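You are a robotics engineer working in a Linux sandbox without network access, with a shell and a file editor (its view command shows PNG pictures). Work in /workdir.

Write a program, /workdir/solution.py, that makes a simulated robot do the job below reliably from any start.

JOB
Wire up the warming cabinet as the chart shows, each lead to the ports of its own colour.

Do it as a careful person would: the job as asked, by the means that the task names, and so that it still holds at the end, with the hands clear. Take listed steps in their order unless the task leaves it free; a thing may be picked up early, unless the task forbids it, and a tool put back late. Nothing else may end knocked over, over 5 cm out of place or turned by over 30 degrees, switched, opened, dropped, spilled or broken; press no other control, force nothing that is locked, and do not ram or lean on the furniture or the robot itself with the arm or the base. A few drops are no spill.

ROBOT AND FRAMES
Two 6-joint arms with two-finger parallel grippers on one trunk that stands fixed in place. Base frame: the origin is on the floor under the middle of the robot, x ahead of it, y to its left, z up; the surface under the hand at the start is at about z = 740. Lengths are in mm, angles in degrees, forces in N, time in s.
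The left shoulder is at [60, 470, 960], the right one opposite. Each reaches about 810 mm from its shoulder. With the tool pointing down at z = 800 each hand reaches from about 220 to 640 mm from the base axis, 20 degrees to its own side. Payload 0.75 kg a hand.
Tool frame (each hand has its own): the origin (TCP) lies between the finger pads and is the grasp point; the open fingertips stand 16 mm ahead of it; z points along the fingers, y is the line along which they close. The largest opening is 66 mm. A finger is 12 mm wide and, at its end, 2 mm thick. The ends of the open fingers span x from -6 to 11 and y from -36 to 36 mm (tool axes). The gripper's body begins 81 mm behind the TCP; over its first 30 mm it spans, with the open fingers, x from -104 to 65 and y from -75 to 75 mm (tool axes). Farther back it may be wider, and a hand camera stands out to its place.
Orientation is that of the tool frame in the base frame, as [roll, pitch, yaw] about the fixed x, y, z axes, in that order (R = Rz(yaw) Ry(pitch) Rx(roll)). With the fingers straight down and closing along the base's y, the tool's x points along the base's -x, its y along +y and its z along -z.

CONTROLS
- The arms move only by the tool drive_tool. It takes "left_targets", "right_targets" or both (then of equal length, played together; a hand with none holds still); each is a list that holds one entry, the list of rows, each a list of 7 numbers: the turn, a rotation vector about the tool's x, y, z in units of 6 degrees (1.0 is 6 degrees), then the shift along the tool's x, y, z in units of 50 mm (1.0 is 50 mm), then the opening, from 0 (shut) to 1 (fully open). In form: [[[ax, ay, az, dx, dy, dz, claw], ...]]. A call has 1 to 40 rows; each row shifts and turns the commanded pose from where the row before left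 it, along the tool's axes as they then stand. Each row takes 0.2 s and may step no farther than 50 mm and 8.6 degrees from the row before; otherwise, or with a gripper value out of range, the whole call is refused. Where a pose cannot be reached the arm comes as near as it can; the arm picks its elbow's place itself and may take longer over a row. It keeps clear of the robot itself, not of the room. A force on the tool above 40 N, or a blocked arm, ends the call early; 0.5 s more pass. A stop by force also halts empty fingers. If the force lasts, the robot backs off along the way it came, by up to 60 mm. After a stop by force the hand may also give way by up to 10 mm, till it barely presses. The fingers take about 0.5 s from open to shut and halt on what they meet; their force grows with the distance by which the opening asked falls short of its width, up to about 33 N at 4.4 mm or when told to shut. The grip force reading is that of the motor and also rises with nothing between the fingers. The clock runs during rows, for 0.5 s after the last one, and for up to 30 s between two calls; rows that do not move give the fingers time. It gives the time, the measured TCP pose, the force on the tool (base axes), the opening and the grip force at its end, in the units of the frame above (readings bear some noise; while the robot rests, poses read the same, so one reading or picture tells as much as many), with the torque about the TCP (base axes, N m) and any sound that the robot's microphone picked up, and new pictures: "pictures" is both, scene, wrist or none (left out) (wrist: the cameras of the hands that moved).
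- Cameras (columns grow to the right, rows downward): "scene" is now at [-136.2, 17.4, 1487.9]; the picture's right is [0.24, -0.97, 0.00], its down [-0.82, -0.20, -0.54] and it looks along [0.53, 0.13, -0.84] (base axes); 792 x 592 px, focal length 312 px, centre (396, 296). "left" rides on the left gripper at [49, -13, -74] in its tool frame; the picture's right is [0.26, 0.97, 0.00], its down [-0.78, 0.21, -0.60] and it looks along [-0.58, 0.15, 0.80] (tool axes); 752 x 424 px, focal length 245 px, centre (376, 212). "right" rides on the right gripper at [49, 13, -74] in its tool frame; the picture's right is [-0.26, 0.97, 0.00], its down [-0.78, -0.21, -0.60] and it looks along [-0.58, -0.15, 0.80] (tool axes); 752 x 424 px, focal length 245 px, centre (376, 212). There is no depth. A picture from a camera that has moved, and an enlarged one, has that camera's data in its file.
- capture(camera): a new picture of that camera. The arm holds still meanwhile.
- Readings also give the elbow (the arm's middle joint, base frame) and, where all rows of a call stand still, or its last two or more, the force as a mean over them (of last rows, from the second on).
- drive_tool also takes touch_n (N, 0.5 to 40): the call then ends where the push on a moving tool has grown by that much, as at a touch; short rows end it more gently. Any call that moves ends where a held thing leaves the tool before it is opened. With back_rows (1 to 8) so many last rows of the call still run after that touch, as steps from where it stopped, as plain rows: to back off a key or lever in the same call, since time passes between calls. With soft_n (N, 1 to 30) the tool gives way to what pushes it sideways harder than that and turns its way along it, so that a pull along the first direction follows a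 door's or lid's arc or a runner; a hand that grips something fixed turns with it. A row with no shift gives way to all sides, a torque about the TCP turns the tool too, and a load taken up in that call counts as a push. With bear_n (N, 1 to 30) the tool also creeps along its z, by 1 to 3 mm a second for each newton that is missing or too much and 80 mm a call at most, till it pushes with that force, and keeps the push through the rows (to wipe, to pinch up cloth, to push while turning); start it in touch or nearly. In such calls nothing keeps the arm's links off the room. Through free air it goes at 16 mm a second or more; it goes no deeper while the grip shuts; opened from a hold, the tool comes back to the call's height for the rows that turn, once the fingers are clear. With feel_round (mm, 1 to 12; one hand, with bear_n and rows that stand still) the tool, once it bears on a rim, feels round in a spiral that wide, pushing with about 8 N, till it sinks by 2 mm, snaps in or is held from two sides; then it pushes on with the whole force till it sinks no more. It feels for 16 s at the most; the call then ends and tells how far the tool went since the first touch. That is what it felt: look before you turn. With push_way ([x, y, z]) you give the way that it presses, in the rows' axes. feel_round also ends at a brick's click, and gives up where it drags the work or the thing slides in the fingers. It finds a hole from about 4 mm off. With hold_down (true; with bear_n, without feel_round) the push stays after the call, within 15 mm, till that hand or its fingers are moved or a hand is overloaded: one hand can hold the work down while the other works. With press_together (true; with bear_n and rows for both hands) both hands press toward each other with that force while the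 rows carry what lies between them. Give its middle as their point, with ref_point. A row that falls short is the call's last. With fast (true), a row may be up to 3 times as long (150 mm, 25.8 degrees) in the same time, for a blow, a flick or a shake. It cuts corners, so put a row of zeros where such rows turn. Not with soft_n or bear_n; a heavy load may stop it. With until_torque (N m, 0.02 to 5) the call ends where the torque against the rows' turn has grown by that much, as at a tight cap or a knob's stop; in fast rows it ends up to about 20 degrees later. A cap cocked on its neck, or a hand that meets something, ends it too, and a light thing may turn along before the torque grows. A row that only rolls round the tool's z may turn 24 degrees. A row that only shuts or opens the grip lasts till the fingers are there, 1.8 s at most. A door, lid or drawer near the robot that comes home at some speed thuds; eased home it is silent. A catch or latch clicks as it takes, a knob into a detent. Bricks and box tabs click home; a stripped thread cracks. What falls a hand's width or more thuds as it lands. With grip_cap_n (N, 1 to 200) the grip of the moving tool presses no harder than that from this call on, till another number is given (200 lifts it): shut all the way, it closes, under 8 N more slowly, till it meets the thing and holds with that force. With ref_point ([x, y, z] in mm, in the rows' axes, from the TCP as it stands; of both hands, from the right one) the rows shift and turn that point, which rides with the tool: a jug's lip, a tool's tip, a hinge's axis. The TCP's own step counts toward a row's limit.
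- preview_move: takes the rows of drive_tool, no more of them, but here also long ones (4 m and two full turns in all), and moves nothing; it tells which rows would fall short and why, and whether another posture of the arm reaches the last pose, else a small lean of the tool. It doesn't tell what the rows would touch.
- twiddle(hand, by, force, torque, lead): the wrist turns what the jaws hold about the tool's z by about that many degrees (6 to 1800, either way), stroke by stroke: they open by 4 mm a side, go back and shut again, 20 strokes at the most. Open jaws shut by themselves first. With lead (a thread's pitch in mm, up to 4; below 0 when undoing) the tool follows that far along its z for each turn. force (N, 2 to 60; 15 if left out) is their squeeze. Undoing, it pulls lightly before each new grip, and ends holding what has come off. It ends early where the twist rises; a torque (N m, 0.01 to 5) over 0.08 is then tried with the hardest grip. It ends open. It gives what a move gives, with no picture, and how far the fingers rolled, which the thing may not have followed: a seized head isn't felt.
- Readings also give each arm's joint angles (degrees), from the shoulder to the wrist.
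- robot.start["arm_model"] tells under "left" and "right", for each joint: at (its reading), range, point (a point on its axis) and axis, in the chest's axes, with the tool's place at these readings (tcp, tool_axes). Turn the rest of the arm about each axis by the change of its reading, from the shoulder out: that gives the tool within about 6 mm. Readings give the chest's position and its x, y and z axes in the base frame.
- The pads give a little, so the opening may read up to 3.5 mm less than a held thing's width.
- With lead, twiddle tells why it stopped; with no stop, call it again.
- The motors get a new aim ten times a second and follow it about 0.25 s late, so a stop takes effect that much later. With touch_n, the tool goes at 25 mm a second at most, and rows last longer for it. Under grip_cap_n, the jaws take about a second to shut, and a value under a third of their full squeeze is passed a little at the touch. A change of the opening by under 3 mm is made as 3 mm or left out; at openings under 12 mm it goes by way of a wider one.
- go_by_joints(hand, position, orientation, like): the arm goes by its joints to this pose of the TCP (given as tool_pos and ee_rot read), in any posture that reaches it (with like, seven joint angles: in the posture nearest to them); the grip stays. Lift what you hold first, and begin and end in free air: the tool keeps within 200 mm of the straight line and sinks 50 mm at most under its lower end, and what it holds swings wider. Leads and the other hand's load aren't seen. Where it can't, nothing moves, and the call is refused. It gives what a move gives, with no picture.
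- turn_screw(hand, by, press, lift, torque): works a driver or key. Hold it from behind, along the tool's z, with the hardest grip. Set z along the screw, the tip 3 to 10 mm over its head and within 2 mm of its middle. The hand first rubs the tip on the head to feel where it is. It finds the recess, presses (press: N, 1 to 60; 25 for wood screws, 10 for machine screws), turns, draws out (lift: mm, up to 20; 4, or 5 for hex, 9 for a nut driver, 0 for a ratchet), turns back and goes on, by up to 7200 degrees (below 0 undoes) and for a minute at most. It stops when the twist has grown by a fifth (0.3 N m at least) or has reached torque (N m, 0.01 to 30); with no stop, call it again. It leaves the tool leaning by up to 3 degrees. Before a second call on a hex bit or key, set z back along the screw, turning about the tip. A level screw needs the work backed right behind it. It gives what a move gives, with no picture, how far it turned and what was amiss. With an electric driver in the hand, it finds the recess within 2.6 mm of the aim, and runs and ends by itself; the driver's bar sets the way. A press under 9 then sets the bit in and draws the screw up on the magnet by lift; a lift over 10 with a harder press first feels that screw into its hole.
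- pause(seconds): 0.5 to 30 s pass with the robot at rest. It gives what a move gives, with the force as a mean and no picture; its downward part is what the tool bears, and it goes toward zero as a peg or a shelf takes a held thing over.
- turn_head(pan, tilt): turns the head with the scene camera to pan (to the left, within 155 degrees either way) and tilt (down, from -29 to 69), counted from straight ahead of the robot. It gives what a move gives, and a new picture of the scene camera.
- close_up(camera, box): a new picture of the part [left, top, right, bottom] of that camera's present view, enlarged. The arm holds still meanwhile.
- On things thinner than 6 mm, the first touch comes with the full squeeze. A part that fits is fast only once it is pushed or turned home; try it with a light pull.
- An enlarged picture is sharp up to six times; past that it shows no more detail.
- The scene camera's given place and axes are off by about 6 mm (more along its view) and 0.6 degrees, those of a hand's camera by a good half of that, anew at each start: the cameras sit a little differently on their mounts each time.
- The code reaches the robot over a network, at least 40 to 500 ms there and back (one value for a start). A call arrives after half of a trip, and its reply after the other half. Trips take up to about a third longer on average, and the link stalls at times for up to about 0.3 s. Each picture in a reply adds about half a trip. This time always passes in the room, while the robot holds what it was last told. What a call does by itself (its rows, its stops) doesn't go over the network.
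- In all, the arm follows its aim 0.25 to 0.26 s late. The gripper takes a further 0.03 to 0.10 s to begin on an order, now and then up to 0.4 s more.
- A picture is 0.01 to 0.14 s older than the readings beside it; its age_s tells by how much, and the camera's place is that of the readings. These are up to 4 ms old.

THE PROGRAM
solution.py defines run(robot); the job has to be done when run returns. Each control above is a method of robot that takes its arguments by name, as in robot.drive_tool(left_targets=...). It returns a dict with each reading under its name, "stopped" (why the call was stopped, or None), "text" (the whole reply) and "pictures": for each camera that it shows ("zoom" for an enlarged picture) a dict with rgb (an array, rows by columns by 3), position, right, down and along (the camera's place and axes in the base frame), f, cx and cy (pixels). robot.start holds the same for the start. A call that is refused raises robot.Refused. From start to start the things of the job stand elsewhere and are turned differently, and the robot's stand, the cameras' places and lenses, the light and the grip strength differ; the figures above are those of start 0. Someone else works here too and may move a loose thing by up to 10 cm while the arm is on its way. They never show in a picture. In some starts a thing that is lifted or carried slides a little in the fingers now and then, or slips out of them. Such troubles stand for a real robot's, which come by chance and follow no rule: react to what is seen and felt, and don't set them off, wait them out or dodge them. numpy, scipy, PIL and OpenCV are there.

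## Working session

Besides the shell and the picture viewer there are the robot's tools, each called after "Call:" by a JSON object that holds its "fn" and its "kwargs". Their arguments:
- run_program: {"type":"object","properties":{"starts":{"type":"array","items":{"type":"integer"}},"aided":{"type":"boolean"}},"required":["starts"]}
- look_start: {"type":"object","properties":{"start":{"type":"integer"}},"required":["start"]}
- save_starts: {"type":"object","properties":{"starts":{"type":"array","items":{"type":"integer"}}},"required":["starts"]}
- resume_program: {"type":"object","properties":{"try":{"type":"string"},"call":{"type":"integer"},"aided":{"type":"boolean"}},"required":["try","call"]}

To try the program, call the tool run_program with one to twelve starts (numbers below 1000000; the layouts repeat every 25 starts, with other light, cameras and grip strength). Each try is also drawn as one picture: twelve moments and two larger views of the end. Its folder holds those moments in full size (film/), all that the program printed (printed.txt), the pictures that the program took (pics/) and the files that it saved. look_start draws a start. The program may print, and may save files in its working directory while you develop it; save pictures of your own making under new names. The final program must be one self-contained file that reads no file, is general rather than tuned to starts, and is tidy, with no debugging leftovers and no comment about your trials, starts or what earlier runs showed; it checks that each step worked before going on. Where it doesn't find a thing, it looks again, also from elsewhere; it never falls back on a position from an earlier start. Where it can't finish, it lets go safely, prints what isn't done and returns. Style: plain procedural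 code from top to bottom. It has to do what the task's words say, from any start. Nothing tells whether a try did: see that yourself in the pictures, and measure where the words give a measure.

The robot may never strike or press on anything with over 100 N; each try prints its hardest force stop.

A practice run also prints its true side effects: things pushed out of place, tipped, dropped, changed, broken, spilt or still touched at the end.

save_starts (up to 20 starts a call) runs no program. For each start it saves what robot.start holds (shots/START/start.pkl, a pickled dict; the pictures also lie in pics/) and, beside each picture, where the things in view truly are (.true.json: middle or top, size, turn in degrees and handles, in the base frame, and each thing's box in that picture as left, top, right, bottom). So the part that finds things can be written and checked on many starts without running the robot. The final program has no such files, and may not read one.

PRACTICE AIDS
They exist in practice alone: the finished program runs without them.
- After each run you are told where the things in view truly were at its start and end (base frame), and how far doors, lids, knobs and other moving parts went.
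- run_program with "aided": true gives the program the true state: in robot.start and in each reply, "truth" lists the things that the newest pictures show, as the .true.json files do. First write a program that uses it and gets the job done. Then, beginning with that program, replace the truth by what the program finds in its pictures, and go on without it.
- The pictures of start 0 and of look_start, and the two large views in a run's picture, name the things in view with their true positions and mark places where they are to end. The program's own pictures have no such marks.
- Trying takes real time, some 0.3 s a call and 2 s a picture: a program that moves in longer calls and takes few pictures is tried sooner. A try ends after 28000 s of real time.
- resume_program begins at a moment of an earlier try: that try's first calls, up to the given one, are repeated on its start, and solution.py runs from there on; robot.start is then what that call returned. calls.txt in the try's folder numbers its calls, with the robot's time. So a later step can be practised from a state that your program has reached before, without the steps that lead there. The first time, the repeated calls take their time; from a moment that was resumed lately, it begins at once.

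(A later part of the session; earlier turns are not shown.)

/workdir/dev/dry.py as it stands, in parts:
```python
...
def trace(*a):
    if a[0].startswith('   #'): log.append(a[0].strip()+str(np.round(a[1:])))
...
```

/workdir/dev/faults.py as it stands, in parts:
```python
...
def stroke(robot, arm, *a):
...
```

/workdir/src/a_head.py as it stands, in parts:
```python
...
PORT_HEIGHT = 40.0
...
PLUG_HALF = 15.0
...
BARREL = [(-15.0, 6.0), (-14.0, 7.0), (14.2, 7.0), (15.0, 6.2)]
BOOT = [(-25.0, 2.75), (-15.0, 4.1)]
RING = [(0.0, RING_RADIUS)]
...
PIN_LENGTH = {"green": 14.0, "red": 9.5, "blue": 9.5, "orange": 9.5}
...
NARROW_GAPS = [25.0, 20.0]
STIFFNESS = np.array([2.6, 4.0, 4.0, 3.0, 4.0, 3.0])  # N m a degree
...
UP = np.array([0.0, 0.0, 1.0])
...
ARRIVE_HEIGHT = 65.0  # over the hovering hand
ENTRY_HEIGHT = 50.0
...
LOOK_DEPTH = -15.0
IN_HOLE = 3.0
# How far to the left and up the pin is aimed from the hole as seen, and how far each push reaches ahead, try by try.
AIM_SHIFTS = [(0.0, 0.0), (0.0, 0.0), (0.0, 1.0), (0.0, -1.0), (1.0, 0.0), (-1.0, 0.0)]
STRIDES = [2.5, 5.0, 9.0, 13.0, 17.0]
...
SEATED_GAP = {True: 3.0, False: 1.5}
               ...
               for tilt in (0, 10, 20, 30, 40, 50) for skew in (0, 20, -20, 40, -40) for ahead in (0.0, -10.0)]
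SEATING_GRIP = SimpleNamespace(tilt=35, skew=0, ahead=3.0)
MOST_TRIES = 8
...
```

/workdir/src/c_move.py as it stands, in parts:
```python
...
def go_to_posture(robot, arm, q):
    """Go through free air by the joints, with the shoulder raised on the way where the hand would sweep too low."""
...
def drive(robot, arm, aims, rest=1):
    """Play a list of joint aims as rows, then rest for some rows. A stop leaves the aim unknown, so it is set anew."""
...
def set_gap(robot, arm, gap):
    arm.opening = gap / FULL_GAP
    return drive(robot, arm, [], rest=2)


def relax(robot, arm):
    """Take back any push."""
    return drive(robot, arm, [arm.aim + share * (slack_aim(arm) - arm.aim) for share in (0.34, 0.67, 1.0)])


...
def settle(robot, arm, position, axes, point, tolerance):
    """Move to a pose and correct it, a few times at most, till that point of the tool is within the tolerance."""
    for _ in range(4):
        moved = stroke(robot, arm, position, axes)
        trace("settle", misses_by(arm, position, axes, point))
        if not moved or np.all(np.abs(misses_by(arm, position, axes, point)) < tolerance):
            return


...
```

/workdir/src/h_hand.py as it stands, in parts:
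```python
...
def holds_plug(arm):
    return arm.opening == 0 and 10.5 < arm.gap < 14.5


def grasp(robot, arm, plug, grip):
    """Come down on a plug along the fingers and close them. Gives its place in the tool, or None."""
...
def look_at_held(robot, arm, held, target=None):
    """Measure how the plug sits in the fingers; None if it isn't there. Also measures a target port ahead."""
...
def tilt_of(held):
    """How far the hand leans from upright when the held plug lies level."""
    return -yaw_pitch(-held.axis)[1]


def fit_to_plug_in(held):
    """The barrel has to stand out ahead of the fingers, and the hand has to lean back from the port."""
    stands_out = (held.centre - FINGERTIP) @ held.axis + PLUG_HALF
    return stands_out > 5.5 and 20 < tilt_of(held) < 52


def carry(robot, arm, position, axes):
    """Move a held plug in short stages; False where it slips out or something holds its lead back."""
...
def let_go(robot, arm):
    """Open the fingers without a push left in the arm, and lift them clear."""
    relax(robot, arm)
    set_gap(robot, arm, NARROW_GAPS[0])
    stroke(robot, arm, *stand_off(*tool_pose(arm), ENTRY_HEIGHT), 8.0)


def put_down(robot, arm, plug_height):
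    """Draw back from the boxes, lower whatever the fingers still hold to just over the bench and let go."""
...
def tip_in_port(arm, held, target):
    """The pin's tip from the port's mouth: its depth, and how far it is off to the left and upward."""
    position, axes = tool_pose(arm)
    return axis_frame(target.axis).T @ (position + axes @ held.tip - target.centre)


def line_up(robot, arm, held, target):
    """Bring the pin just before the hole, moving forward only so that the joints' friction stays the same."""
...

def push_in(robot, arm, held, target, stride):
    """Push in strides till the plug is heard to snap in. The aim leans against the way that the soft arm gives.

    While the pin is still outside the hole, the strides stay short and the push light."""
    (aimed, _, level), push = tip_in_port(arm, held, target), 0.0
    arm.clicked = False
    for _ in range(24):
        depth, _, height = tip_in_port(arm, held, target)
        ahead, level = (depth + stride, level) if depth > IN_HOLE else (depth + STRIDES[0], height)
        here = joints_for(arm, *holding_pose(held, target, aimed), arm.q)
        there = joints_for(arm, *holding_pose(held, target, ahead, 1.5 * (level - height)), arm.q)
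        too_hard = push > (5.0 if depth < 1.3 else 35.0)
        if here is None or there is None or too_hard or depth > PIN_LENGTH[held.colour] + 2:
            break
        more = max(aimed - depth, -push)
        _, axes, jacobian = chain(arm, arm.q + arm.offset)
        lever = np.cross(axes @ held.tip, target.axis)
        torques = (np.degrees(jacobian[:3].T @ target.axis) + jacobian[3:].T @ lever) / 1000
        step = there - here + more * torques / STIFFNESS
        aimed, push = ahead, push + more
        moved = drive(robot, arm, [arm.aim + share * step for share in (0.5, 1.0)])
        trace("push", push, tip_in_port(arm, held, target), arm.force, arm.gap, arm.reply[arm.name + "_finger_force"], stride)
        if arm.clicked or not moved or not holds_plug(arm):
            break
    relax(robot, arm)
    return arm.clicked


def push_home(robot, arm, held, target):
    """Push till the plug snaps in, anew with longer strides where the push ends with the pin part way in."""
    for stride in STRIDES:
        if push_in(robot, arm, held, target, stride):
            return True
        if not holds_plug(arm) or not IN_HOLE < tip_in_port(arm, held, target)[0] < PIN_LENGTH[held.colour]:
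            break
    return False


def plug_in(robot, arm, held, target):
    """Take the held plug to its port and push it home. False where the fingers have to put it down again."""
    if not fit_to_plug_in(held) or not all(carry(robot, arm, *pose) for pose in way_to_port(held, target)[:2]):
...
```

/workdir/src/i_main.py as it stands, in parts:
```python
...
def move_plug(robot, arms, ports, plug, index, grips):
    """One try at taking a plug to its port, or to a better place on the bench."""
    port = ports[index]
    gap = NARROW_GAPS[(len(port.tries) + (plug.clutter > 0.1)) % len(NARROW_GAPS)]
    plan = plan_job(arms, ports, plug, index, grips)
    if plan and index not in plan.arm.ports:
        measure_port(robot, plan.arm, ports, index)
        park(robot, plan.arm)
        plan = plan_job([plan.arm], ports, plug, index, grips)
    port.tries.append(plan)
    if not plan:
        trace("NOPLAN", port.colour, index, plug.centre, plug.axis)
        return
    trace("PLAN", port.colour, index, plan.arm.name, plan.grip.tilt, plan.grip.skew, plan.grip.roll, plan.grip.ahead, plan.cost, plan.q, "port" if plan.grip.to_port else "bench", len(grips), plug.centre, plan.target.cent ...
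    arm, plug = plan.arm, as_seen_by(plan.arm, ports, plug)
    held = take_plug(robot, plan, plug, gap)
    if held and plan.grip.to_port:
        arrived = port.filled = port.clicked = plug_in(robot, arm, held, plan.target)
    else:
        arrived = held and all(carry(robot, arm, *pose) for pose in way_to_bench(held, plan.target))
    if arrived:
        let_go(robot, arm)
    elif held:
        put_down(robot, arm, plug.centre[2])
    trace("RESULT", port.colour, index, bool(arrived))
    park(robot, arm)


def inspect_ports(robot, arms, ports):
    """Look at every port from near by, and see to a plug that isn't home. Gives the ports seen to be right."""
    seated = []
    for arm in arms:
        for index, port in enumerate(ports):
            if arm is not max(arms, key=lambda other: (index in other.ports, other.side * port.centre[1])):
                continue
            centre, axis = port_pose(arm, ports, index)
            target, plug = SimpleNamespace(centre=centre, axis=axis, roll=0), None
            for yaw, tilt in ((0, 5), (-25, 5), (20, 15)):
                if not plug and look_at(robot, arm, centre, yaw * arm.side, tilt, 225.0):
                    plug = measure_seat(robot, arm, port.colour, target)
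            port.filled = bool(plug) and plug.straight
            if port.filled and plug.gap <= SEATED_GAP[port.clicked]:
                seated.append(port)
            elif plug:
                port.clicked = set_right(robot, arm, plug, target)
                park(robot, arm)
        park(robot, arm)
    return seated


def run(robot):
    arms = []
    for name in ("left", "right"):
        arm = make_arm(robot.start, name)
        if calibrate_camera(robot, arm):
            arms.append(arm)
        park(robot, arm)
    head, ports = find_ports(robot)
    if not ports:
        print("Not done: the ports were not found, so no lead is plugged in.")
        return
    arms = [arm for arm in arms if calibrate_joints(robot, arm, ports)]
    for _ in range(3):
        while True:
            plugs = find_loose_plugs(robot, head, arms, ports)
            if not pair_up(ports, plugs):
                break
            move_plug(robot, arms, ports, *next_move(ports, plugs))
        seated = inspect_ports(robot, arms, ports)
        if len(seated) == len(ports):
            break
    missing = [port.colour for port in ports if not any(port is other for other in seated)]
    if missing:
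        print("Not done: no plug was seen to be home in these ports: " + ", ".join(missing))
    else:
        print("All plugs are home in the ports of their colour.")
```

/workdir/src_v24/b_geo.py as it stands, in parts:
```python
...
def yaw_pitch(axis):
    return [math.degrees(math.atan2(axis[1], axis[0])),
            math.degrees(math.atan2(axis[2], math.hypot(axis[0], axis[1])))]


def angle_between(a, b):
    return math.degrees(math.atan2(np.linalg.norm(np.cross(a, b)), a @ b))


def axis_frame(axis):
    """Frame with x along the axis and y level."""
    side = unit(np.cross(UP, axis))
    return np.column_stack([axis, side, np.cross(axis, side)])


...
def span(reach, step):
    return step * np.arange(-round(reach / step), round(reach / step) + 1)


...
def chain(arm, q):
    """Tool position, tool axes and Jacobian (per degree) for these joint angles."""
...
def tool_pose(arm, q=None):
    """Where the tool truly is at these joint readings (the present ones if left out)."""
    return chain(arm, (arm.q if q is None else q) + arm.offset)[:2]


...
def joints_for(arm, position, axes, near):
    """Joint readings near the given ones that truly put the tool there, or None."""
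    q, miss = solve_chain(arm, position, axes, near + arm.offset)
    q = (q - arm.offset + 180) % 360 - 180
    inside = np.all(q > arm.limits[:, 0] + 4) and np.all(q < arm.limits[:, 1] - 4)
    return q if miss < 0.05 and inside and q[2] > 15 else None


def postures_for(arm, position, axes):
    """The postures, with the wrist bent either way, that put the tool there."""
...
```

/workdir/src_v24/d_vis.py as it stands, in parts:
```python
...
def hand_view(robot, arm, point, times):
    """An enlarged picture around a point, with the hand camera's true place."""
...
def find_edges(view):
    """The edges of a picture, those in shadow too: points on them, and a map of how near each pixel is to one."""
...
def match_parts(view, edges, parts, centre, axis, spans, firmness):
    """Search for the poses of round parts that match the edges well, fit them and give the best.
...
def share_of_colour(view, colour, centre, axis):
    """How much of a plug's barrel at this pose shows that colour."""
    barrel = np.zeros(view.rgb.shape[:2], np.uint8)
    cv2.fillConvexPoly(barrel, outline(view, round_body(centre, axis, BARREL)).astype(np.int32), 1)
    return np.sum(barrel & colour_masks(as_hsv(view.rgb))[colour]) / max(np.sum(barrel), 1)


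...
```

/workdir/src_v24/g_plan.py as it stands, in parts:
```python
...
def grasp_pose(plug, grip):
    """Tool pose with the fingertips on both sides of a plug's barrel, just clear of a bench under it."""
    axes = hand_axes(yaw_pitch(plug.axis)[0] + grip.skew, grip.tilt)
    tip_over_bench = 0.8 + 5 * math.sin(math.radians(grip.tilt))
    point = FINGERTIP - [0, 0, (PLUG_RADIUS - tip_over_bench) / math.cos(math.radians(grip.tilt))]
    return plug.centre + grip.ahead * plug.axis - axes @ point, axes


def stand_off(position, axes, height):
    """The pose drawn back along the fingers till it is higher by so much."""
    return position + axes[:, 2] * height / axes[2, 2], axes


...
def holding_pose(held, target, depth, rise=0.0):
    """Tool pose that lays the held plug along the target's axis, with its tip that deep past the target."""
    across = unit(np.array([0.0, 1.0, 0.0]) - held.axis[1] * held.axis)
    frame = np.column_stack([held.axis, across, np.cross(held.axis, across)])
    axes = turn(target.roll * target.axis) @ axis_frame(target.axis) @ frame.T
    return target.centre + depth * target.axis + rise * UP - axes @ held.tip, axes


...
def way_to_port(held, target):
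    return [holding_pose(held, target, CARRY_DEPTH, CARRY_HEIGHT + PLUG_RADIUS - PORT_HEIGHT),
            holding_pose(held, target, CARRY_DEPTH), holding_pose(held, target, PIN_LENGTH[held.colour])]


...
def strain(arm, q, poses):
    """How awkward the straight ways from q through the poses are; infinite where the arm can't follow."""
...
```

```bash
cd /workdir && python3 - <<'EOF'
def sub(path, old, new):
    s = open(path).read()
    assert s.count(old) == 1, (path, old[:60], s.count(old))
    open(path, 'w').write(s.replace(old, new))
s = open('src/h_hand.py').read()
a = s.index('def push_in(')
s = s[:a] + '''def push_in(robot, arm, held, target, stride):
    """Push in strides till the plug is heard to snap in; lightly and in short ones while the pin is outside the hole.

    The aim leans against the way that the soft arm gives, and against a hand that sinks or rises."""
    aimed, lifted, push = tip_in_port(arm, held, target)[0], 0.0, 0.0
    arm.clicked = False
    for _ in range(24):
        depth, _, height = tip_in_port(arm, held, target)
        ahead = depth + (stride if depth > IN_HOLE else STRIDES[0])
        lift = np.clip(lifted - 1.5 * (height - np.clip(height, -0.8, 0.8)), -5.0, 5.0)
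        here = joints_for(arm, *holding_pose(held, target, aimed, lifted), arm.q)
        there = joints_for(arm, *holding_pose(held, target, ahead, lift), arm.q)
        too_hard = push > np.interp(depth, (1.3, 3.0, IN_HOLE), (5.0, 10.0, 35.0))
        if here is None or there is None or too_hard or depth > PIN_LENGTH[held.colour] + 2:
            break
        more = max(aimed - depth, -push)
        _, axes, jacobian = chain(arm, arm.q + arm.offset)
        lever = np.cross(axes @ held.tip, target.axis)
        torques = (np.degrees(jacobian[:3].T @ target.axis) + jacobian[3:].T @ lever) / 1000
        step = there - here + more * torques / STIFFNESS
        aimed, lifted, push = ahead, lift, push + more
        moved = drive(robot, arm, [arm.aim + share * step for share in (0.5, 1.0)])
        trace("push", push, tip_in_port(arm, held, target), arm.force, arm.gap, arm.reply[arm.name + "_finger_force"], stride)
        if arm.clicked or not moved or not holds_plug(arm):
            break
    relax(robot, arm)
    return arm.clicked


def push_home(robot, arm, held, target):
    """Push till the plug snaps in, anew with longer strides where the push ends with the pin part way in."""
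    for stride in STRIDES:
        if push_in(robot, arm, held, target, stride):
            return True
        if not holds_plug(arm) or not IN_HOLE < tip_in_port(arm, held, target)[0] < PIN_LENGTH[held.colour]:
            break
    return False


def draw_back(robot, arm, held, target):
    """Take the pin straight away from the port."""
    position, axes = tool_pose(arm)
    way = tip_in_port(arm, held, target)[0] - LOOK_DEPTH + 8
    return stroke(robot, arm, position - way * target.axis, axes, 3.0, 0.0)


def plug_in(robot, arm, held, target):
    """Line up a plug that is held before its port and push it home. False where it has to be put down again."""
    for left, up in AIM_SHIFTS:
        lower = 0.4 * max(0.0, tilt_of(held) - 30)
        settle(robot, arm, *holding_pose(held, target, LOOK_DEPTH, -lower), held.tip, 2.5)
        held = look_at_held(robot, arm, held, target)
        if not held or not fit_to_plug_in(held):
            return False
        aim = SimpleNamespace(centre=target.centre + axis_frame(target.axis) @ [0.0, left, up], axis=target.axis,
                              roll=target.roll)
        if line_up(robot, arm, held, aim) and push_home(robot, arm, held, aim):
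            return True
        draw_back(robot, arm, held, target)
    return False


def measure_seat(robot, arm, colour, target, clicked):
    """The plug in a port and whether it is home, or None if none is seen there. It may also hang by its pin."""
    distance = np.linalg.norm(target.centre - tool_pose(arm)[0]) + 75
    view = hand_view(robot, arm, target.centre - 12 * target.axis, np.clip(distance / 40, 3.0, 6.0))
    edges = find_edges(view)
    ring, _, agreeing = match_parts(view, edges, [RING], target.centre, target.axis,
                                    [[0], span(8, 0.3), span(10, 0.3), [0], [0]], [3, 0.05, 0.05, 3, 3])
    if agreeing < 60:
        trace("seat no ring", agreeing)
        return None
    target.centre = ring
    pivoted = [[(along - PLUG_HALF - 4, radius) for along, radius in part] for part in (BARREL, BOOT)]
    straight = [span(6, 0.3), span(0.9, 0.3), span(0.6, 0.3), span(4, 2), span(4, 2)], [0.02, 1, 1, 0.3, 0.3]
    crooked = [span(6, 0.6) - 3, span(2, 1), span(3, 1), span(30, 3), span(24, 3) - 22], [0.1, 0.3, 0.3, 0.02, 0.02]
    best, most_agreeing = None, 115
    for search in (straight, crooked):
        pivot, axis, agreeing = match_parts(view, edges, pivoted, ring, target.axis, *search)
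        centre = pivot - (PLUG_HALF + 4) * axis
        sight = np.column_stack([-target.axis, view.position - centre])
        gap = np.linalg.lstsq(sight, view.position - ring, rcond=None)[0][0] - PLUG_HALF
        trace("seat", search is straight, 0.0, gap, agreeing, share_of_colour(view, colour, centre, axis), centre, yaw_pitch(axis))
        if agreeing > most_agreeing and share_of_colour(view, colour, centre, axis) > 0.5:
            home = gap <= SEATED_GAP[clicked] and angle_between(axis, target.axis) < 8
            best, most_agreeing = SimpleNamespace(colour=colour, centre=centre, axis=axis, home=home), agreeing
            if home:
                break
    return best


def set_right(robot, arm, plug, target):
    """Take hold of a plug that isn't home in its port, and push it in or plug it in anew. True where it snapped in."""
    taking = grasp_pose(plug, SEATING_GRIP)
    position, axes = stand_off(*taking, ENTRY_HEIGHT)
    postures = [q for q in postures_for(arm, position + ARRIVE_HEIGHT * UP, axes)
                if strain(arm, q, [(position, axes), taking]) < math.inf]
    if not (postures and set_gap(robot, arm, NARROW_GAPS[0]) and go_to_posture(robot, arm, postures[0])
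            and stroke(robot, arm, position, axes, 15.0)):
        return False
    plug = measure_seat(robot, arm, plug.colour, target, False)
    if not plug:
        return False
    held = grasp(robot, arm, plug, SEATING_GRIP)
    clicked = False
    if held:
        relax(robot, arm)
        clicked = angle_between(plug.axis, target.axis) < 5 and push_home(robot, arm, held, target)
    if held and not clicked and not plug.home:
        draw_back(robot, arm, held, target)
        clicked = plug_in(robot, arm, held, target)
        if not clicked:
            put_down(robot, arm, target.centre[2] - PORT_HEIGHT + PLUG_HALF)
            return False
    let_go(robot, arm)
    return clicked


'''
open('src/h_hand.py', 'w').write(s)
sub('src/a_head.py', 'IN_HOLE = 3.0', 'IN_HOLE = 3.5')
sub('src/a_head.py', 'SEATING_GRIP = SimpleNamespace(tilt=35,', 'SEATING_GRIP = SimpleNamespace(tilt=30,')
sub('src/i_main.py', '''        arrived = port.filled = port.clicked = plug_in(robot, arm, held, plan.target)
''', '''        arrived = port.filled = port.clicked = (
            fit_to_plug_in(held) and all(carry(robot, arm, *pose) for pose in way_to_port(held, plan.target)[:2])
            and plug_in(robot, arm, held, plan.target))
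''')
sub('src/i_main.py', '''                    plug = measure_seat(robot, arm, port.colour, target)
            port.filled = bool(plug) and plug.straight
            if port.filled and plug.gap <= SEATED_GAP[port.clicked]:
''', '''                    plug = measure_seat(robot, arm, port.colour, target, port.clicked)
            port.filled = bool(plug)
            if plug and plug.home:
''')
sub('src/i_main.py', 'for _ in range(3):', 'for _ in range(4):')
EOF
sed -n 70,130p src/i_main.py
```

```text
        let_go(robot, arm)
    elif held:
        put_down(robot, arm, plug.centre[2])
    trace("RESULT", port.colour, index, bool(arrived))
    park(robot, arm)


def inspect_ports(robot, arms, ports):
    """Look at every port from near by, and see to a plug that isn't home. Gives the ports seen to be right."""
    seated = []
    for arm in arms:
        for index, port in enumerate(ports):
            if arm is not max(arms, key=lambda other: (index in other.ports, other.side * port.centre[1])):
                continue
            centre, axis = port_pose(arm, ports, index)
            target, plug = SimpleNamespace(centre=centre, axis=axis, roll=0), None
            for yaw, tilt in ((0, 5), (-25, 5), (20, 15)):
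                if not plug and look_at(robot, arm, centre, yaw * arm.side, tilt, 225.0):
                    plug = measure_seat(robot, arm, port.colour, target, port.clicked)
            port.filled = bool(plug)
            if plug and plug.home:
                seated.append(port)
            elif plug:
                port.clicked = set_right(robot, arm, plug, target)
                park(robot, arm)
        park(robot, arm)
    return seated


def run(robot):
    arms = []
    for name in ("left", "right"):
        arm = make_arm(robot.start, name)
        if calibrate_camera(robot, arm):
            arms.append(arm)
        park(robot, arm)
    head, ports = find_ports(robot)
    if not ports:
        print("Not done: the ports were not found, so no lead is plugged in.")
        return
    arms = [arm for arm in arms if calibrate_joints(robot, arm, ports)]
    for _ in range(4):
        while True:
            plugs = find_loose_plugs(robot, head, arms, ports)
            if not pair_up(ports, plugs):
                break
            move_plug(robot, arms, ports, *next_move(ports, plugs))
        seated = inspect_ports(robot, arms, ports)
        if len(seated) == len(ports):
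            break
    missing = [port.colour for port in ports if not any(port is other for other in seated)]
    if missing:
        print("Not done: no plug was seen to be home in these ports: " + ", ".join(missing))
    else:
        print("All plugs are home in the ports of their colour.")
```

```bash
cd /workdir && cat src/[a-z]_*.py dev/trace.py dev/faults.py > solution.py; python3 -c "import solution"
```

```text
(no output)
```

Call:
{"fn": "run_program", "kwargs": {"starts": [45,48,49,50,51,52]}}

```text
start 45: the program ran to its end; ended at 943 s after 620 calls; force stops 0; side effects: none; picture: runs/027_start45/film.png
truly, at the start (base frame, mm): red lead middle [376.0, 265.0, 743.0]; red plug middle [481.0, 332.0, 747.0], turned -98.0 degrees; red plug middle [459.0, 173.0, 747.0], turned -98.0 degrees; orange lead middle [336.0, -68.0, 742.0]; orange plug middle [461.0, 132.0, 747.0], turned -99.0 degrees; orange plug middle [421.0, -293.0, 747.0], turned -96.0 degrees; blue lead middle [293.0, -56.0, 744.0]; blue plug middle [427.0, 68.0, 747.0], turned -107.0 degrees; blue plug middle [339.0, -236.0, 747.0], turned -106.0 degrees; green lead middle [391.0, -182.0, 749.0]; green plug middle [434.0, -93.0, 747.0], turned -91.0 degrees
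truly, at the end (base frame, mm): red lead middle [386.0, 141.0, 759.0]; red plug middle [479.0, 220.0, 780.0], turned -89.0 degrees; red plug middle [480.0, 65.0, 780.0], turned -90.0 degrees; orange lead middle [341.0, -137.0, 752.0]; orange plug middle [479.0, 14.0, 779.0], turned -90.0 degrees; orange plug middle [478.0, -295.0, 779.0], turned -90.0 degrees; blue lead middle [388.0, -195.0, 758.0]; blue plug middle [480.0, -35.0, 780.0], turned -90.0 degrees; blue plug middle [480.0, -355.0, 780.0], turned -90.0 degrees; green lead middle [409.0, -170.0, 760.0]; green plug middle [482.0, -85.0, 780.0], turned -91.0 degrees
All plugs are home in the ports of their colour.

start 48: the program ran to its end; ended at 871 s after 604 calls; force stops 0; side effects: none; picture: runs/027_start48/film.png
truly, at the start (base frame, mm): red lead middle [278.0, 151.0, 743.0]; red plug middle [354.0, 250.0, 747.0], turned -78.0 degrees; red plug middle [388.0, 94.0, 747.0], turned -78.0 degrees; orange lead middle [257.0, -257.0, 742.0]; orange plug middle [314.0, -23.0, 747.0], turned -77.0 degrees; orange plug middle [409.0, -443.0, 747.0], turned -77.0 degrees; blue lead middle [305.0, -205.0, 743.0]; blue plug middle [394.0, -43.0, 747.0], turned -89.0 degrees; blue plug middle [401.0, -363.0, 747.0], turned -89.0 degrees; green lead middle [343.0, -212.0, 749.0]; green plug middle [389.0, -116.0, 747.0], turned -93.0 degrees; wiring chart middle [707.0, 73.0, 873.0], turned -104.0 degrees
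truly, at the end (base frame, mm): red lead middle [336.0, 93.0, 763.0]; red plug middle [429.0, 170.0, 780.0], turned -90.0 degrees; red plug middle [429.0, 15.0, 781.0], turned -91.0 degrees; orange lead middle [291.0, -196.0, 755.0]; orange plug middle [430.0, -35.0, 780.0], turned -90.0 degrees; orange plug middle [430.0, -345.0, 780.0], turned -90.0 degrees; blue lead middle [339.0, -246.0, 757.0]; blue plug middle [429.0, -85.0, 780.0], turned -90.0 degrees; blue plug middle [430.0, -405.0, 780.0], turned -90.0 degrees; green lead middle [359.0, -219.0, 760.0]; green plug middle [432.0, -135.0, 780.0], turned -90.0 degrees
All plugs are home in the ports of their colour.

start 49: the program ran to its end; ended at 715 s after 567 calls; force stops 0; side effects: none; picture: runs/027_start49/film.png
truly, at the start (base frame, mm): red lead middle [318.0, 174.0, 743.0]; red plug middle [358.0, 292.0, 747.0], turned -59.0 degrees; red plug middle [441.0, 155.0, 747.0], turned -59.0 degrees; orange lead middle [279.0, -156.0, 743.0]; orange plug middle [414.0, 42.0, 747.0], turned -95.0 degrees; orange plug middle [358.0, -384.0, 747.0], turned -100.0 degrees; blue lead middle [284.0, -146.0, 744.0]; blue plug middle [405.0, -5.0, 747.0], turned -101.0 degrees; blue plug middle [345.0, -321.0, 747.0], turned -102.0 degrees; green lead middle [395.0, -161.0, 749.0]; green plug middle [445.0, -63.0, 747.0], turned -90.0 degrees
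truly, at the end (base frame, mm): red lead middle [386.0, 142.0, 760.0]; red plug middle [479.0, 220.0, 780.0], turned -90.0 degrees; red plug middle [480.0, 65.0, 780.0], turned -90.0 degrees; orange lead middle [368.0, -147.0, 757.0]; orange plug middle [479.0, 15.0, 780.0], turned -90.0 degrees; orange plug middle [480.0, -295.0, 780.0], turned -90.0 degrees; blue lead middle [388.0, -192.0, 757.0]; blue plug middle [480.0, -35.0, 780.0], turned -90.0 degrees; blue plug middle [479.0, -355.0, 779.0], turned -91.0 degrees; green lead middle [409.0, -170.0, 759.0]; green plug middle [482.0, -85.0, 780.0], turned -91.0 degrees
All plugs are home in the ports of their colour.

start 50: the program ran to its end; ended at 844 s after 553 calls; force stops 0; side effects: none; picture: runs/027_start50/film.png
truly, at the start (base frame, mm): red lead middle [343.0, 389.0, 743.0]; red plug middle [434.0, 474.0, 747.0], turned -87.0 degrees; red plug middle [442.0, 314.0, 747.0], turned -87.0 degrees; orange lead middle [257.0, 52.0, 742.0]; orange plug middle [414.0, 233.0, 747.0], turned -105.0 degrees; orange plug middle [306.0, -183.0, 747.0], turned -105.0 degrees; blue lead middle [288.0, -25.0, 743.0]; blue plug middle [374.0, 134.0, 747.0], turned -88.0 degrees; blue plug middle [388.0, -186.0, 747.0], turned -88.0 degrees; green lead middle [390.0, -30.0, 749.0]; green plug middle [432.0, 64.0, 747.0], turned -87.0 degrees; wiring chart middle [730.0, 330.0, 873.0], turned -85.0 degrees
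truly, at the end (base frame, mm): red lead middle [386.0, 292.0, 759.0]; red plug middle [479.0, 370.0, 780.0], turned -90.0 degrees; red plug middle [479.0, 214.0, 780.0], turned -89.0 degrees; orange lead middle [340.0, 12.0, 754.0]; orange plug middle [479.0, 165.0, 780.0], turned -90.0 degrees; orange plug middle [479.0, -145.0, 779.0], turned -91.0 degrees; blue lead middle [389.0, -41.0, 757.0]; blue plug middle [480.0, 115.0, 780.0], turned -89.0 degrees; blue plug middle [479.0, -205.0, 780.0], turned -90.0 degrees; green lead middle [409.0, -21.0, 760.0]; green plug middle [480.0, 65.0, 780.0], turned -90.0 degrees
All plugs are home in the ports of their colour.

start 51: the program ran to its end; ended at 729 s after 552 calls; force stops 0; side effects: none; picture: runs/027_start51/film.png
truly, at the start (base frame, mm): red lead middle [252.0, 317.0, 744.0]; red plug middle [375.0, 332.0, 747.0], turned -123.0 degrees; red plug middle [288.0, 198.0, 747.0], turned -122.0 degrees; orange lead middle [236.0, 19.0, 742.0]; orange plug middle [306.0, 248.0, 747.0], turned -82.0 degrees; orange plug middle [382.0, -177.0, 747.0], turned -84.0 degrees; blue lead middle [262.0, -24.0, 744.0]; blue plug middle [375.0, 106.0, 747.0], turned -109.0 degrees; blue plug middle [332.0, -196.0, 747.0], turned -98.0 degrees; green lead middle [334.0, -85.0, 749.0]; green plug middle [364.0, 7.0, 747.0], turned -87.0 degrees
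truly, at the end (base frame, mm): red lead middle [338.0, 228.0, 765.0]; red plug middle [430.0, 320.0, 780.0], turned -90.0 degrees; red plug middle [430.0, 165.0, 779.0], turned -90.0 degrees; orange lead middle [308.0, -7.0, 753.0]; orange plug middle [429.0, 116.0, 780.0], turned -92.0 degrees; orange plug middle [429.0, -195.0, 780.0], turned -90.0 degrees; blue lead middle [338.0, -94.0, 759.0]; blue plug middle [429.0, 65.0, 780.0], turned -90.0 degrees; blue plug middle [429.0, -255.0, 780.0], turned -90.0 degrees; green lead middle [359.0, -70.0, 760.0]; green plug middle [432.0, 15.0, 780.0], turned -90.0 degrees
All plugs are home in the ports of their colour.

start 52: the program ran to its end; ended at 767 s after 540 calls; force stops 0; side effects: none; picture: runs/027_start52/film.png
truly, at the start (base frame, mm): red lead middle [236.0, 257.0, 744.0]; red plug middle [334.0, 333.0, 747.0], turned -91.0 degrees; red plug middle [328.0, 175.0, 747.0], turned -92.0 degrees; orange lead middle [235.0, 3.0, 743.0]; orange plug middle [362.0, 209.0, 747.0], turned -96.0 degrees; orange plug middle [320.0, -219.0, 747.0], turned -94.0 degrees; blue lead middle [260.0, -154.0, 743.0]; blue plug middle [312.0, 23.0, 747.0], turned -77.0 degrees; blue plug middle [387.0, -289.0, 747.0], turned -77.0 degrees; green lead middle [341.0, -112.0, 749.0]; green plug middle [384.0, -14.0, 747.0], turned -94.0 degrees
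truly, at the end (base frame, mm): red lead middle [338.0, 181.0, 763.0]; red plug middle [430.0, 270.0, 780.0], turned -90.0 degrees; red plug middle [429.0, 114.0, 780.0], turned -88.0 degrees; orange lead middle [309.0, -56.0, 754.0]; orange plug middle [429.0, 66.0, 780.0], turned -92.0 degrees; orange plug middle [430.0, -245.0, 780.0], turned -90.0 degrees; blue lead middle [339.0, -144.0, 757.0]; blue plug middle [429.0, 15.0, 780.0], turned -91.0 degrees; blue plug middle [430.0, -305.0, 780.0], turned -90.0 degrees; green lead middle [360.0, -121.0, 760.0]; green plug middle [432.0, -35.0, 780.0], turned -90.0 degrees
All plugs are home in the ports of their colour.
```

```bash
cd /workdir && rm -rf src_v27 && cp -r src src_v27 && python3 dev/sum.py s 027 | cut -c1-330; for s in 45 48 49 50 51 52; do echo == $s; grep "^seat\|heard: pop\|thud" runs/027_start$s/trace.txt | awk '!/seat True/ || $4>2.2 || $5<115' | cut -c1-90 | head -8; done
```

```text
027_start45 10 plans; green4@55:L54(r t30 s0 FAIL looks0 lines0) red0@221:L192(l t35 s-15 ok looks1 lines1) green4@256:L222(r t40 s0 ok looks3 lines10) blue6@350:L304(r t30 s0 FAIL looks0 lines0) blue6@423:L362(r t40 s0 ok looks4 lines4)  seats 16 maxgap 10.9
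027_start48 11 plans; green4@59:L54(r t30 s0 FAIL looks0 lines0) orange5@287:L243(r t50 s0 bench FAIL looks0 lines0) orange5@362:L302(r t40 s0 FAIL looks1 lines0) orange5@392:L324(r t40 s-15 ok looks2 lines1)  seats 24 maxgap 10.9
027_start49 11 plans; green4@55:L56(r t30 s0 FAIL looks0 lines0) orange2@300:L263(l t45 s-30 FAIL looks0 lines0) orange2@376:L323(l t30 s0 bench ok looks0 lines0) orange2@447:L378(l t40 s0 ok looks2 lines2)  seats 15 maxgap 7.0
027_start50 10 plans; green4@62:L60(l t30 s0 FAIL looks0 lines0) red0@169:L149(l t30 s15 ok looks1 lines1) red1@295:L258(l t30 s0 FAIL looks0 lines0) green4@365:L313(l t40 s0 ok looks3 lines3)  seats 16 maxgap 10.3
027_start51 10 plans; green4@60:L56(l t30 s0 FAIL looks0 lines0) blue6@296:L254(r t30 s0 FAIL looks0 lines0) blue6@368:L312(r t40 s0 ok looks3 lines2)  seats 16 maxgap 5.5
027_start52 10 plans; blue6@55:L55(r t40 s0 FAIL looks0 lines0) orange5@296:L259(r t30 s0 FAIL looks0 lines0) orange5@364:L314(r t40 s0 ok looks2 lines1)  seats 16 maxgap 11.8
== 45
seat True 0.00 9.64 214.91 0.93 [466.08 221.7  774.12] [ 2.06 10.21]
seat False 0.00 9.64 217.81 0.93 [466.15 221.72 774.03] [ 2.01 10.42]
seat True 0.00 10.90 139.87 0.89 [465.69 221.57 775.03] [2.01 7.31]
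seat False 0.00 11.30 206.62 0.88 [465.99 221.62 774.38] [ 1.86 10.96]
seat True 0.00 6.98 200.51 0.90 [468.79  16.57 776.85] [1.02 4.56]
seat False 0.00 6.97 200.52 0.90 [468.8   16.57 776.84] [1.   4.58]
seat True 0.00 7.58 218.36 0.85 [468.53  17.06 777.13] [0.97 4.74]
seat False 0.00 7.46 217.55 0.85 [468.47  17.04 777.3 ] [0.92 5.07]
== 48
seat True 0.00 6.26 200.75 0.90 [431.53  19.82 778.32] [0.23 2.51]
seat False 0.00 6.27 200.75 0.90 [431.53  19.82 778.31] [0.23 2.49]
seat True 0.00 6.48 212.14 0.86 [431.45  20.32 778.87] [0.2  2.13]
seat False 0.00 6.25 203.39 0.86 [431.28  20.26 779.27] [0.11 2.81]
seat True 0.00 10.28 135.29 0.98 [432.65 -38.4  773.18] [ 2.09 23.41]
seat False 0.00 12.48 213.22 0.96 [430.79 -38.43 772.56] [ 1.09 19.05]
seat True 0.00 10.92 113.65 0.98 [434.45 -38.28 774.38] [ 0.49 15.53]
seat False 0.00 15.93 207.90 0.92 [430.88 -38.4  772.78] [ 1.35 21.09]
== 49
seat True 0.00 6.79 194.78 0.91 [ 475.88 -287.87  780.23] [4.58 3.71]
seat False 0.00 6.79 194.24 0.91 [ 475.88 -287.87  780.23] [4.57 3.67]
seat True 0.00 7.03 233.90 0.86 [ 476.29 -287.93  781.09] [4.53 3.22]
seat False 0.00 7.03 234.41 0.86 [ 476.28 -287.93  781.1 ] [4.52 3.22]
== 50
seat True 0.00 9.62 195.74 0.90 [476.53 108.81 776.1 ] [4.11 9.78]
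seat False 0.00 9.61 208.92 0.90 [476.49 108.8  776.17] [4.18 9.59]
seat True 0.00 10.26 138.22 0.88 [476.86 108.95 776.49] [4.25 6.68]
seat False 0.00 10.64 194.47 0.87 [476.9  108.98 776.07] [ 4.1 10.1]
seat True 0.00 6.56 197.60 0.90 [ 470.47 -149.24  779.22] [-0.04  2.36]
seat False 0.00 6.56 197.55 0.90 [ 470.42 -149.23  779.28] [-0.05  2.29]
seat True 0.00 6.84 219.76 0.86 [ 470.12 -148.92  778.71] [0.05 1.99]
seat False 0.00 6.80 219.66 0.85 [ 470.09 -148.91  778.78] [0.06 2.1 ]
== 51
seat True 0.00 -2.53 30.10 0.65 [439.67 321.37 780.51] [-4.06  3.59]
seat False 0.00 11.30 213.43 0.95 [430.03 314.62 773.1 ] [14.49 18.31]
seat True 0.00 -1.45 36.36 0.62 [438.15 321.47 781.54] [-0.37  1.56]
seat False 0.00 11.08 209.07 0.92 [430.2  315.   773.05] [14.36 20.22]
seat True 0.00 5.51 207.67 0.89 [431.32 163.31 780.27] [5.16 1.18]
seat False 0.00 5.52 207.19 0.89 [431.38 163.33 780.18] [5.18 1.19]
seat True 0.00 5.43 233.40 0.85 [431.34 163.42 780.19] [5.28 0.65]
seat False 0.00 5.43 233.40 0.85 [431.33 163.42 780.19] [5.28 0.64]
== 52
seat True 0.00 6.69 212.23 0.91 [424.29 114.54 777.31] [2.33 4.43]
seat False 0.00 6.68 212.28 0.91 [424.34 114.56 777.26] [2.34 4.52]
seat True 0.00 7.08 217.85 0.86 [424.   115.2  777.27] [2.43 4.02]
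seat False 0.00 7.09 217.89 0.86 [424.02 115.21 777.24] [2.44 4.  ]
seat True 0.00 11.79 198.69 0.92 [423.39  14.28 771.95] [ 3.63 18.21]
seat False 0.00 11.78 214.60 0.92 [423.32  14.26 772.06] [ 3.86 16.27]
seat True 0.00 9.09 106.18 0.94 [425.2   14.07 775.47] [3.44 8.43]
seat False 0.00 14.47 207.67 0.88 [423.37  14.21 772.  ] [ 3.52 18.74]
```

```bash
cd /workdir && f() { awk -v a=$2 'NR>=a{ if (/^RESULT/) exit; if (!/^(carry|settle|view|lying|grasp|line -9|line -5)/) print }' runs/027_start$1/trace.txt | cut -c1-72; }; f 45 222 | head -42; echo; f 45 362 | head -40; echo; f 50 313 | head -24
```

```text
PLAN green 4 right 40 0 0 3.00 3.14 [ 59.64  28.51  93.22 -47.72  46.16 
held [ 5.52  0.18 10.71] [ -0.21 -40.65] 150.43
held [ 5.48  0.15 10.8 ] [ -0.11 -40.69] 143.98
port [483.45 -79.76 780.26] [ 0.81 -0.15  0.4 ] 136.27
line -1.50 [-1.42 -0.71 -1.22]
line -1.50 [-1.6  -0.06 -0.94]
push 0.00 [ 0.67 -0.01 -0.88] [ -8.8 -10.8   5.3] 12.60 23.10 2.50
push 0.23 [ 1.09  0.5  -0.74] [-14.  -14.4   8.1] 12.60 22.70 2.50
push 2.31 [ 1.14  0.6  -0.85] [-14.7 -12.2   7. ] 12.60 22.90 2.50
push 4.76 [ 1.27  0.41 -0.9 ] [-18.4 -14.3   7.1] 12.60 22.20 2.50
push 7.13 [ 1.37  0.41 -1.  ] [-22.8 -14.9   6.9] 12.60 22.90 2.50
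held [ 5.42  0.17 10.82] [  0.18 -39.77] 145.65
port [483.17 -79.44 780.06] [-0.28  0.32 -0.2 ] 135.01
line -1.50 [-1.59  0.14  1.68]
line -1.50 [-0.7   1.66  1.57]
line -1.50 [-1.86  0.22  1.45]
line -1.50 [-1.15  0.14 -1.12]
push 0.00 [ 0.38  0.52 -0.35] [ -9.3 -11.6   3.8] 12.60 23.00 2.50
push 0.97 [ 0.93  0.35 -0.23] [-11.6  -9.9   6.2] 12.60 22.70 2.50
push 2.92 [ 1.    0.32 -0.2 ] [-15.6 -15.7   5.2] 12.60 22.90 2.50
push 5.35 [ 1.27  0.25 -0.16] [-20.6 -15.6   7.4] 12.60 22.90 2.50
held [ 5.42  0.15 10.81] [  0.14 -39.43] 146.90
port [482.94 -79.45 780.29] [-0.23 -0.01  0.23] 133.26
line -1.50 [-1.19 -1.15  0.75]
line -1.50 [-1.11  0.96 -0.57]
line -1.50 [-2.4   0.58 -1.18]
line -1.50 [-2.28 -0.55  0.56]
push 0.00 [-0.21 -1.19  0.72] [ -8.6 -10.1   4.1] 12.60 23.20 2.50
push 0.42 [ 1.51 -0.51  0.21] [ -9.2 -10.8   3.9] 12.60 22.50 2.50
push 1.21 [ 3.88 -0.21 -1.  ] [-12.  -14.1   4.5] 12.60 23.20 2.50
push 1.33 [ 4.59 -0.26 -0.96] [-14.3 -14.6   4.6] 12.60 23.40 2.50
push 3.13 [ 6.26 -0.3  -0.8 ] [-14.7 -13.2   4.4] 12.60 22.70 2.50
push 3.96 [ 7.78 -0.41 -0.71] [-15.8 -12.9   4.7] 12.60 22.90 2.50
push 4.93 [ 8.76 -0.07 -0.92] [-18.3 -14.1   6.1] 12.60 23.10 2.50
push 6.45 [ 9.18 -0.05 -0.97] [-21.3 -16.4   5.7] 12.60 22.90 2.50
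push 8.54 [ 9.58 -0.25 -0.88] [-20.5 -10.1   5.1] 12.60 23.00 2.50
push 10.64 [10.09 -0.26 -0.87] [-23.  -10.    6.5] 12.60 23.20 2.50
push 12.63 [10.49 -0.44 -1.1 ] [-25.3 -10.3   5.8] 12.60 23.30 2.50
push 14.73 [10.69 -0.59 -1.09] [-28.8 -15.3   3.2] 12.60 22.80 2.50
push 17.03 [12.22 -0.85 -1.01] [-26.7 -11.    2.4] 12.60 23.20 2.50
   #341 drive_tool 505.40 ['heard: snap'] 
push 18.00 [14.6  -0.69 -0.99] [-30.2 -13.6   1.6] 12.60 23.60 2.50

PLAN blue 6 right 40 0 0 3.00 3.20 [ 31.87  -1.95 140.86 106.03 -21.38 -
held [ 5.91  0.13 10.43] [  0.03 -41.17] 151.73
held [ 5.87  0.13 10.49] [  0.18 -41.17] 146.93
port [ 487.74 -350.03  778.91] [ 0.92 -0.14  0.57] 169.42
line -1.50 [-2.2  -0.38 -0.72]
push 0.00 [-0.54  0.17 -1.15] [-10.1  -1.6   5.5] 12.60 23.20 2.50
push 0.84 [-0.08  0.36 -1.31] [-18.6  -5.3   9.9] 12.60 23.30 2.50
push 2.87 [ 0.13  0.81 -1.63] [-19.7  -4.9   8. ] 12.40 23.20 2.50
push 5.16 [ 0.3   0.78 -1.78] [-22.4  -3.5   9.4] 12.40 23.50 2.50
held [ 6.    0.12 10.59] [  1.55 -35.97] 154.88
port [ 487.31 -349.98  779.05] [-0.44  0.05  0.13] 163.21
line -1.50 [-1.33  0.61 -0.41]
push 0.00 [ 0.37  0.07 -1.22] [-13.6  -2.    6.4] 12.40 23.40 2.50
push 0.80 [ 0.43  0.09 -1.35] [-15.   -2.7   7.4] 12.40 23.20 2.50
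push 3.24 [ 0.5   0.05 -1.45] [-16.9  -2.7   6.6] 12.40 23.30 2.50
push 5.68 [ 0.59  0.01 -1.43] [-22.5  -4.9   7.8] 12.40 22.90 2.50
held [ 6.23  0.05 10.86] [  0.62 -31.83] 149.17
port [ 487.36 -350.17  778.88] [ 0.05 -0.19 -0.16] 156.40
line -1.50 [-1.27 -1.02 -1.29]
line -1.50 [-1.27 -0.13 -0.22]
push 0.00 [-0.08 -0.01 -0.69] [-12.2  -2.7   5.4] 12.20 23.40 2.50
push 1.32 [ 0.49  0.01 -0.65] [-13.5  -3.4   4.4] 12.20 23.20 2.50
push 3.24 [ 1.84 -0.13 -0.83] [-17.1  -3.6   8.5] 12.20 22.80 2.50
push 4.39 [ 2.93 -0.02 -0.89] [-17.   -2.7   6.8] 12.20 23.60 2.50
push 5.81 [ 3.21 -0.02 -0.86] [-21.7  -4.2   6.6] 12.20 23.20 2.50
push 8.03 [ 4.16 -0.21 -0.84] [-22.5  -4.1   7. ] 12.20 23.10 2.50
push 9.58 [ 4.53 -0.16 -0.82] [-26.4  -5.5   8.5] 12.20 23.50 2.50
push 11.71 [ 5.55 -0.28 -0.9 ] [-26.9  -5.3   8.9] 12.20 22.60 2.50
push 13.19 [ 7.75 -0.17 -0.51] [-25.7  -5.1   4.6] 12.20 23.20 2.50
   #481 drive_tool 727.40 ['heard: snap'] 
push 13.49 [ 9.66 -0.2  -0.54] [-29.4  -5.3   6.5] 12.20 23.10 2.50

PLAN green 4 left 40 0 0 3.00 3.23 [ 58.58  31.72  87.22 -45.59  51.64  
held [ 5.77 -0.21 10.17] [ -0.11 -40.54] 151.52
held [ 5.7  -0.13 10.33] [ -0.23 -40.57] 144.01
port [498.54  60.85 780.21] [ 0.04  0.05 -0.13] 129.94
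line -1.50 [-1.59  0.89 -0.36]
push 0.00 [0.96 0.41 0.01] [-7.5  8.3  3.4] 12.60 30.10 2.50
push 0.00 [ 2.19 -0.2   0.05] [-9.2 10.6  3.8] 12.60 29.90 2.50
push 1.26 [ 4.39 -0.46 -0.24] [-3.  -0.1  3.7] 12.60 30.10 2.50
push 1.57 [ 5.7  -0.43  0.09] [-11.2   8.5   6.5] 12.60 30.20 2.50
push 2.76 [ 7.74 -0.22 -0.18] [-13.1  11.8   5. ] 12.60 30.00 2.50
push 3.22 [ 9.01 -0.55 -0.2 ] [-16.8  13.4   4.9] 12.60 29.60 2.50
push 4.45 [ 9.37 -0.66 -0.27] [-15.4   9.6   6.6] 12.60 30.40 2.50
push 6.59 [10.39 -0.57 -0.35] [-18.7  14.3   5.5] 12.60 30.50 2.50
   #394 drive_tool 595.30 ['heard: snap'] 
push 8.06 [12.05 -0.65 -0.31] [-17.9  11.    4.9] 12.60 30.30 2.50
```

```bash
cd /workdir && f() { awk -v a=$2 'NR>=a{ if (/^RESULT/) exit; if (!/^(carry|settle|view|lying|grasp|line -9|line -5)/) print }' runs/027_start$1/trace.txt | cut -c1-72; }; f 51 312 | head -16; echo; f 52 314 | head -10; echo;  f 48 302 | head -8; echo; f 48 324 | head -10; echo; f 49 378 | head -14
```

```text
PLAN blue 6 right 40 0 0 3.00 3.19 [ 48.56   6.14 129.82 -63.28  36.72 1
held [ 5.86  0.05 10.7 ] [ -0.53 -40.12] 144.94
held [ 5.78 -0.01 10.93] [ -0.22 -40.16] 138.05
port [ 450.27 -252.09  781.87] [ 0.37 -0.62  0.35] 159.88
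line -1.50 [-1.5  -0.46 -0.34]
push 0.00 [0.94 0.08 0.03] [-8.5 -5.5  5.3] 12.40 32.90 2.50
push 0.06 [ 2.44 -0.06  0.22] [-11.   -6.    5.5] 12.40 33.00 2.50
push 1.06 [ 4.14  0.05 -0.09] [-13.3  -6.9   8.4] 12.40 33.20 2.50
push 1.86 [4.96 0.24 0.05] [-13.2  -6.6  10.9] 12.40 32.50 2.50
push 3.54 [ 6.27  0.08 -0.03] [-16.7  -6.8   7.7] 12.40 33.10 2.50
push 4.73 [ 7.35  0.32 -0.08] [-17.9  -5.7   7.7] 12.40 32.70 2.50
   #395 drive_tool 514.20 ['heard: snap'] 
push 6.15 [ 9.08 -0.06  0.07] [-16.1  -8.4   8.9] 12.40 32.80 2.50

PLAN orange 5 right 40 0 0 3.00 3.16 [ 50.23   5.15 131.16 -67.41  31.34
held [ 4.47  0.05 12.05] [  0.14 -44.  ] 146.24
held [ 4.43 -0.01 12.47] [  0.09 -43.65] 145.53
port [ 444.62 -243.69  779.81] [-0.15 -0.13 -0.37] 163.50
line -1.50 [-1.49 -0.59 -0.55]
push 0.00 [ 0.83 -0.25 -1.24] [-8.9 -4.8  5.2] 12.20 33.40 2.50
push 0.18 [ 2.37 -0.26 -1.05] [-10.4  -6.8   4.9] 12.20 33.40 2.50
push 1.14 [ 2.83 -0.03 -1.14] [-10.2  -4.5   4.6] 12.20 32.90 2.50
push 3.19 [ 4.   -0.12 -1.32] [-10.   -3.5   4. ] 12.20 33.00 2.50
push 4.52 [ 4.3  -0.12 -1.3 ] [-13.1  -5.7   3.1] 12.20 33.00 2.50

PLAN orange 5 right 40 0 0 3.00 2.35 [   6.13   -9.59  149.14 -107.5   -
held [ 6.55  0.28 10.37] [  1.4  -51.95] 142.89
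held [ 6.36  0.21 10.66] [  1.   -52.01] 122.60
port [ 449.45 -347.19  782.13] [-0.42  0.81 -0.3 ] 161.56

PLAN orange 5 right 40 -15 0 3.00 6.19 [ 35.6   -8.8  148.33 104.4  -21.
held [ 5.02  0.37 10.84] [  1.93 -45.59] 124.62
held [ 5.11  0.23 11.24] [  2.18 -46.53] 130.53
port [ 449.79 -347.24  782.19] [-0.09  0.76 -0.24] 168.97
line -1.50 [-1.63 -0.16  0.02]
push 0.00 [ 0.36 -0.02 -0.11] [-9.  -3.8  5.8] 11.80 32.70 2.50
push 0.52 [ 1.95  0.12 -0.34] [-12.1  -3.2   7.7] 11.80 33.40 2.50
push 1.43 [ 3.22 -0.08 -0.28] [-13.   -6.1   6.9] 11.80 33.00 2.50
push 2.65 [ 4.31 -0.03 -0.32] [-17.4  -4.7   9.1] 11.80 33.10 2.50
push 4.06 [ 5.2   0.18 -0.41] [-17.2  -6.7  10.5] 11.80 33.10 2.50

PLAN orange 2 left 40 0 -15 3.00 4.09 [ 61.35  26.79  96.5  -47.45  29.1
held [ 6.09 -0.01 10.71] [ -0.53 -39.92] 157.20
held [ 6.12 -0.01 10.66] [ -0.58 -39.99] 159.35
port [492.52  11.97 779.91] [ 0.24 -0.29 -0.75] 169.38
line -1.50 [-1.95 -0.61 -0.3 ]
push 0.00 [-0.09 -0.43 -0.43] [-8.2 11.8  4.8] 12.20 27.70 2.50
push 0.64 [ 1.44 -0.48 -0.51] [-12.8  15.1   5. ] 12.20 27.80 2.50
push 1.61 [ 2.51 -0.6  -0.43] [-13.7  15.5   6.3] 12.20 27.70 2.50
push 3.04 [ 2.98 -0.51 -0.45] [-14.6  13.3   6.7] 12.20 27.60 2.50
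push 5.07 [ 4.1  -0.44 -0.42] [-15.9  11.    5.9] 12.20 27.90 2.50
push 6.45 [ 4.57 -0.42 -0.38] [-19.4  15.    6.8] 12.20 28.00 2.50
push 8.47 [ 4.81 -0.45 -0.33] [-22.5  16.2   8.4] 12.20 28.30 2.50
push 10.74 [ 6.24 -0.59 -0.38] [-23.2  16.3   7.3] 12.20 28.70 2.50
push 11.81 [ 7.72 -0.65 -0.58] [-25.2  14.6   6.7] 12.20 27.60 2.50
```

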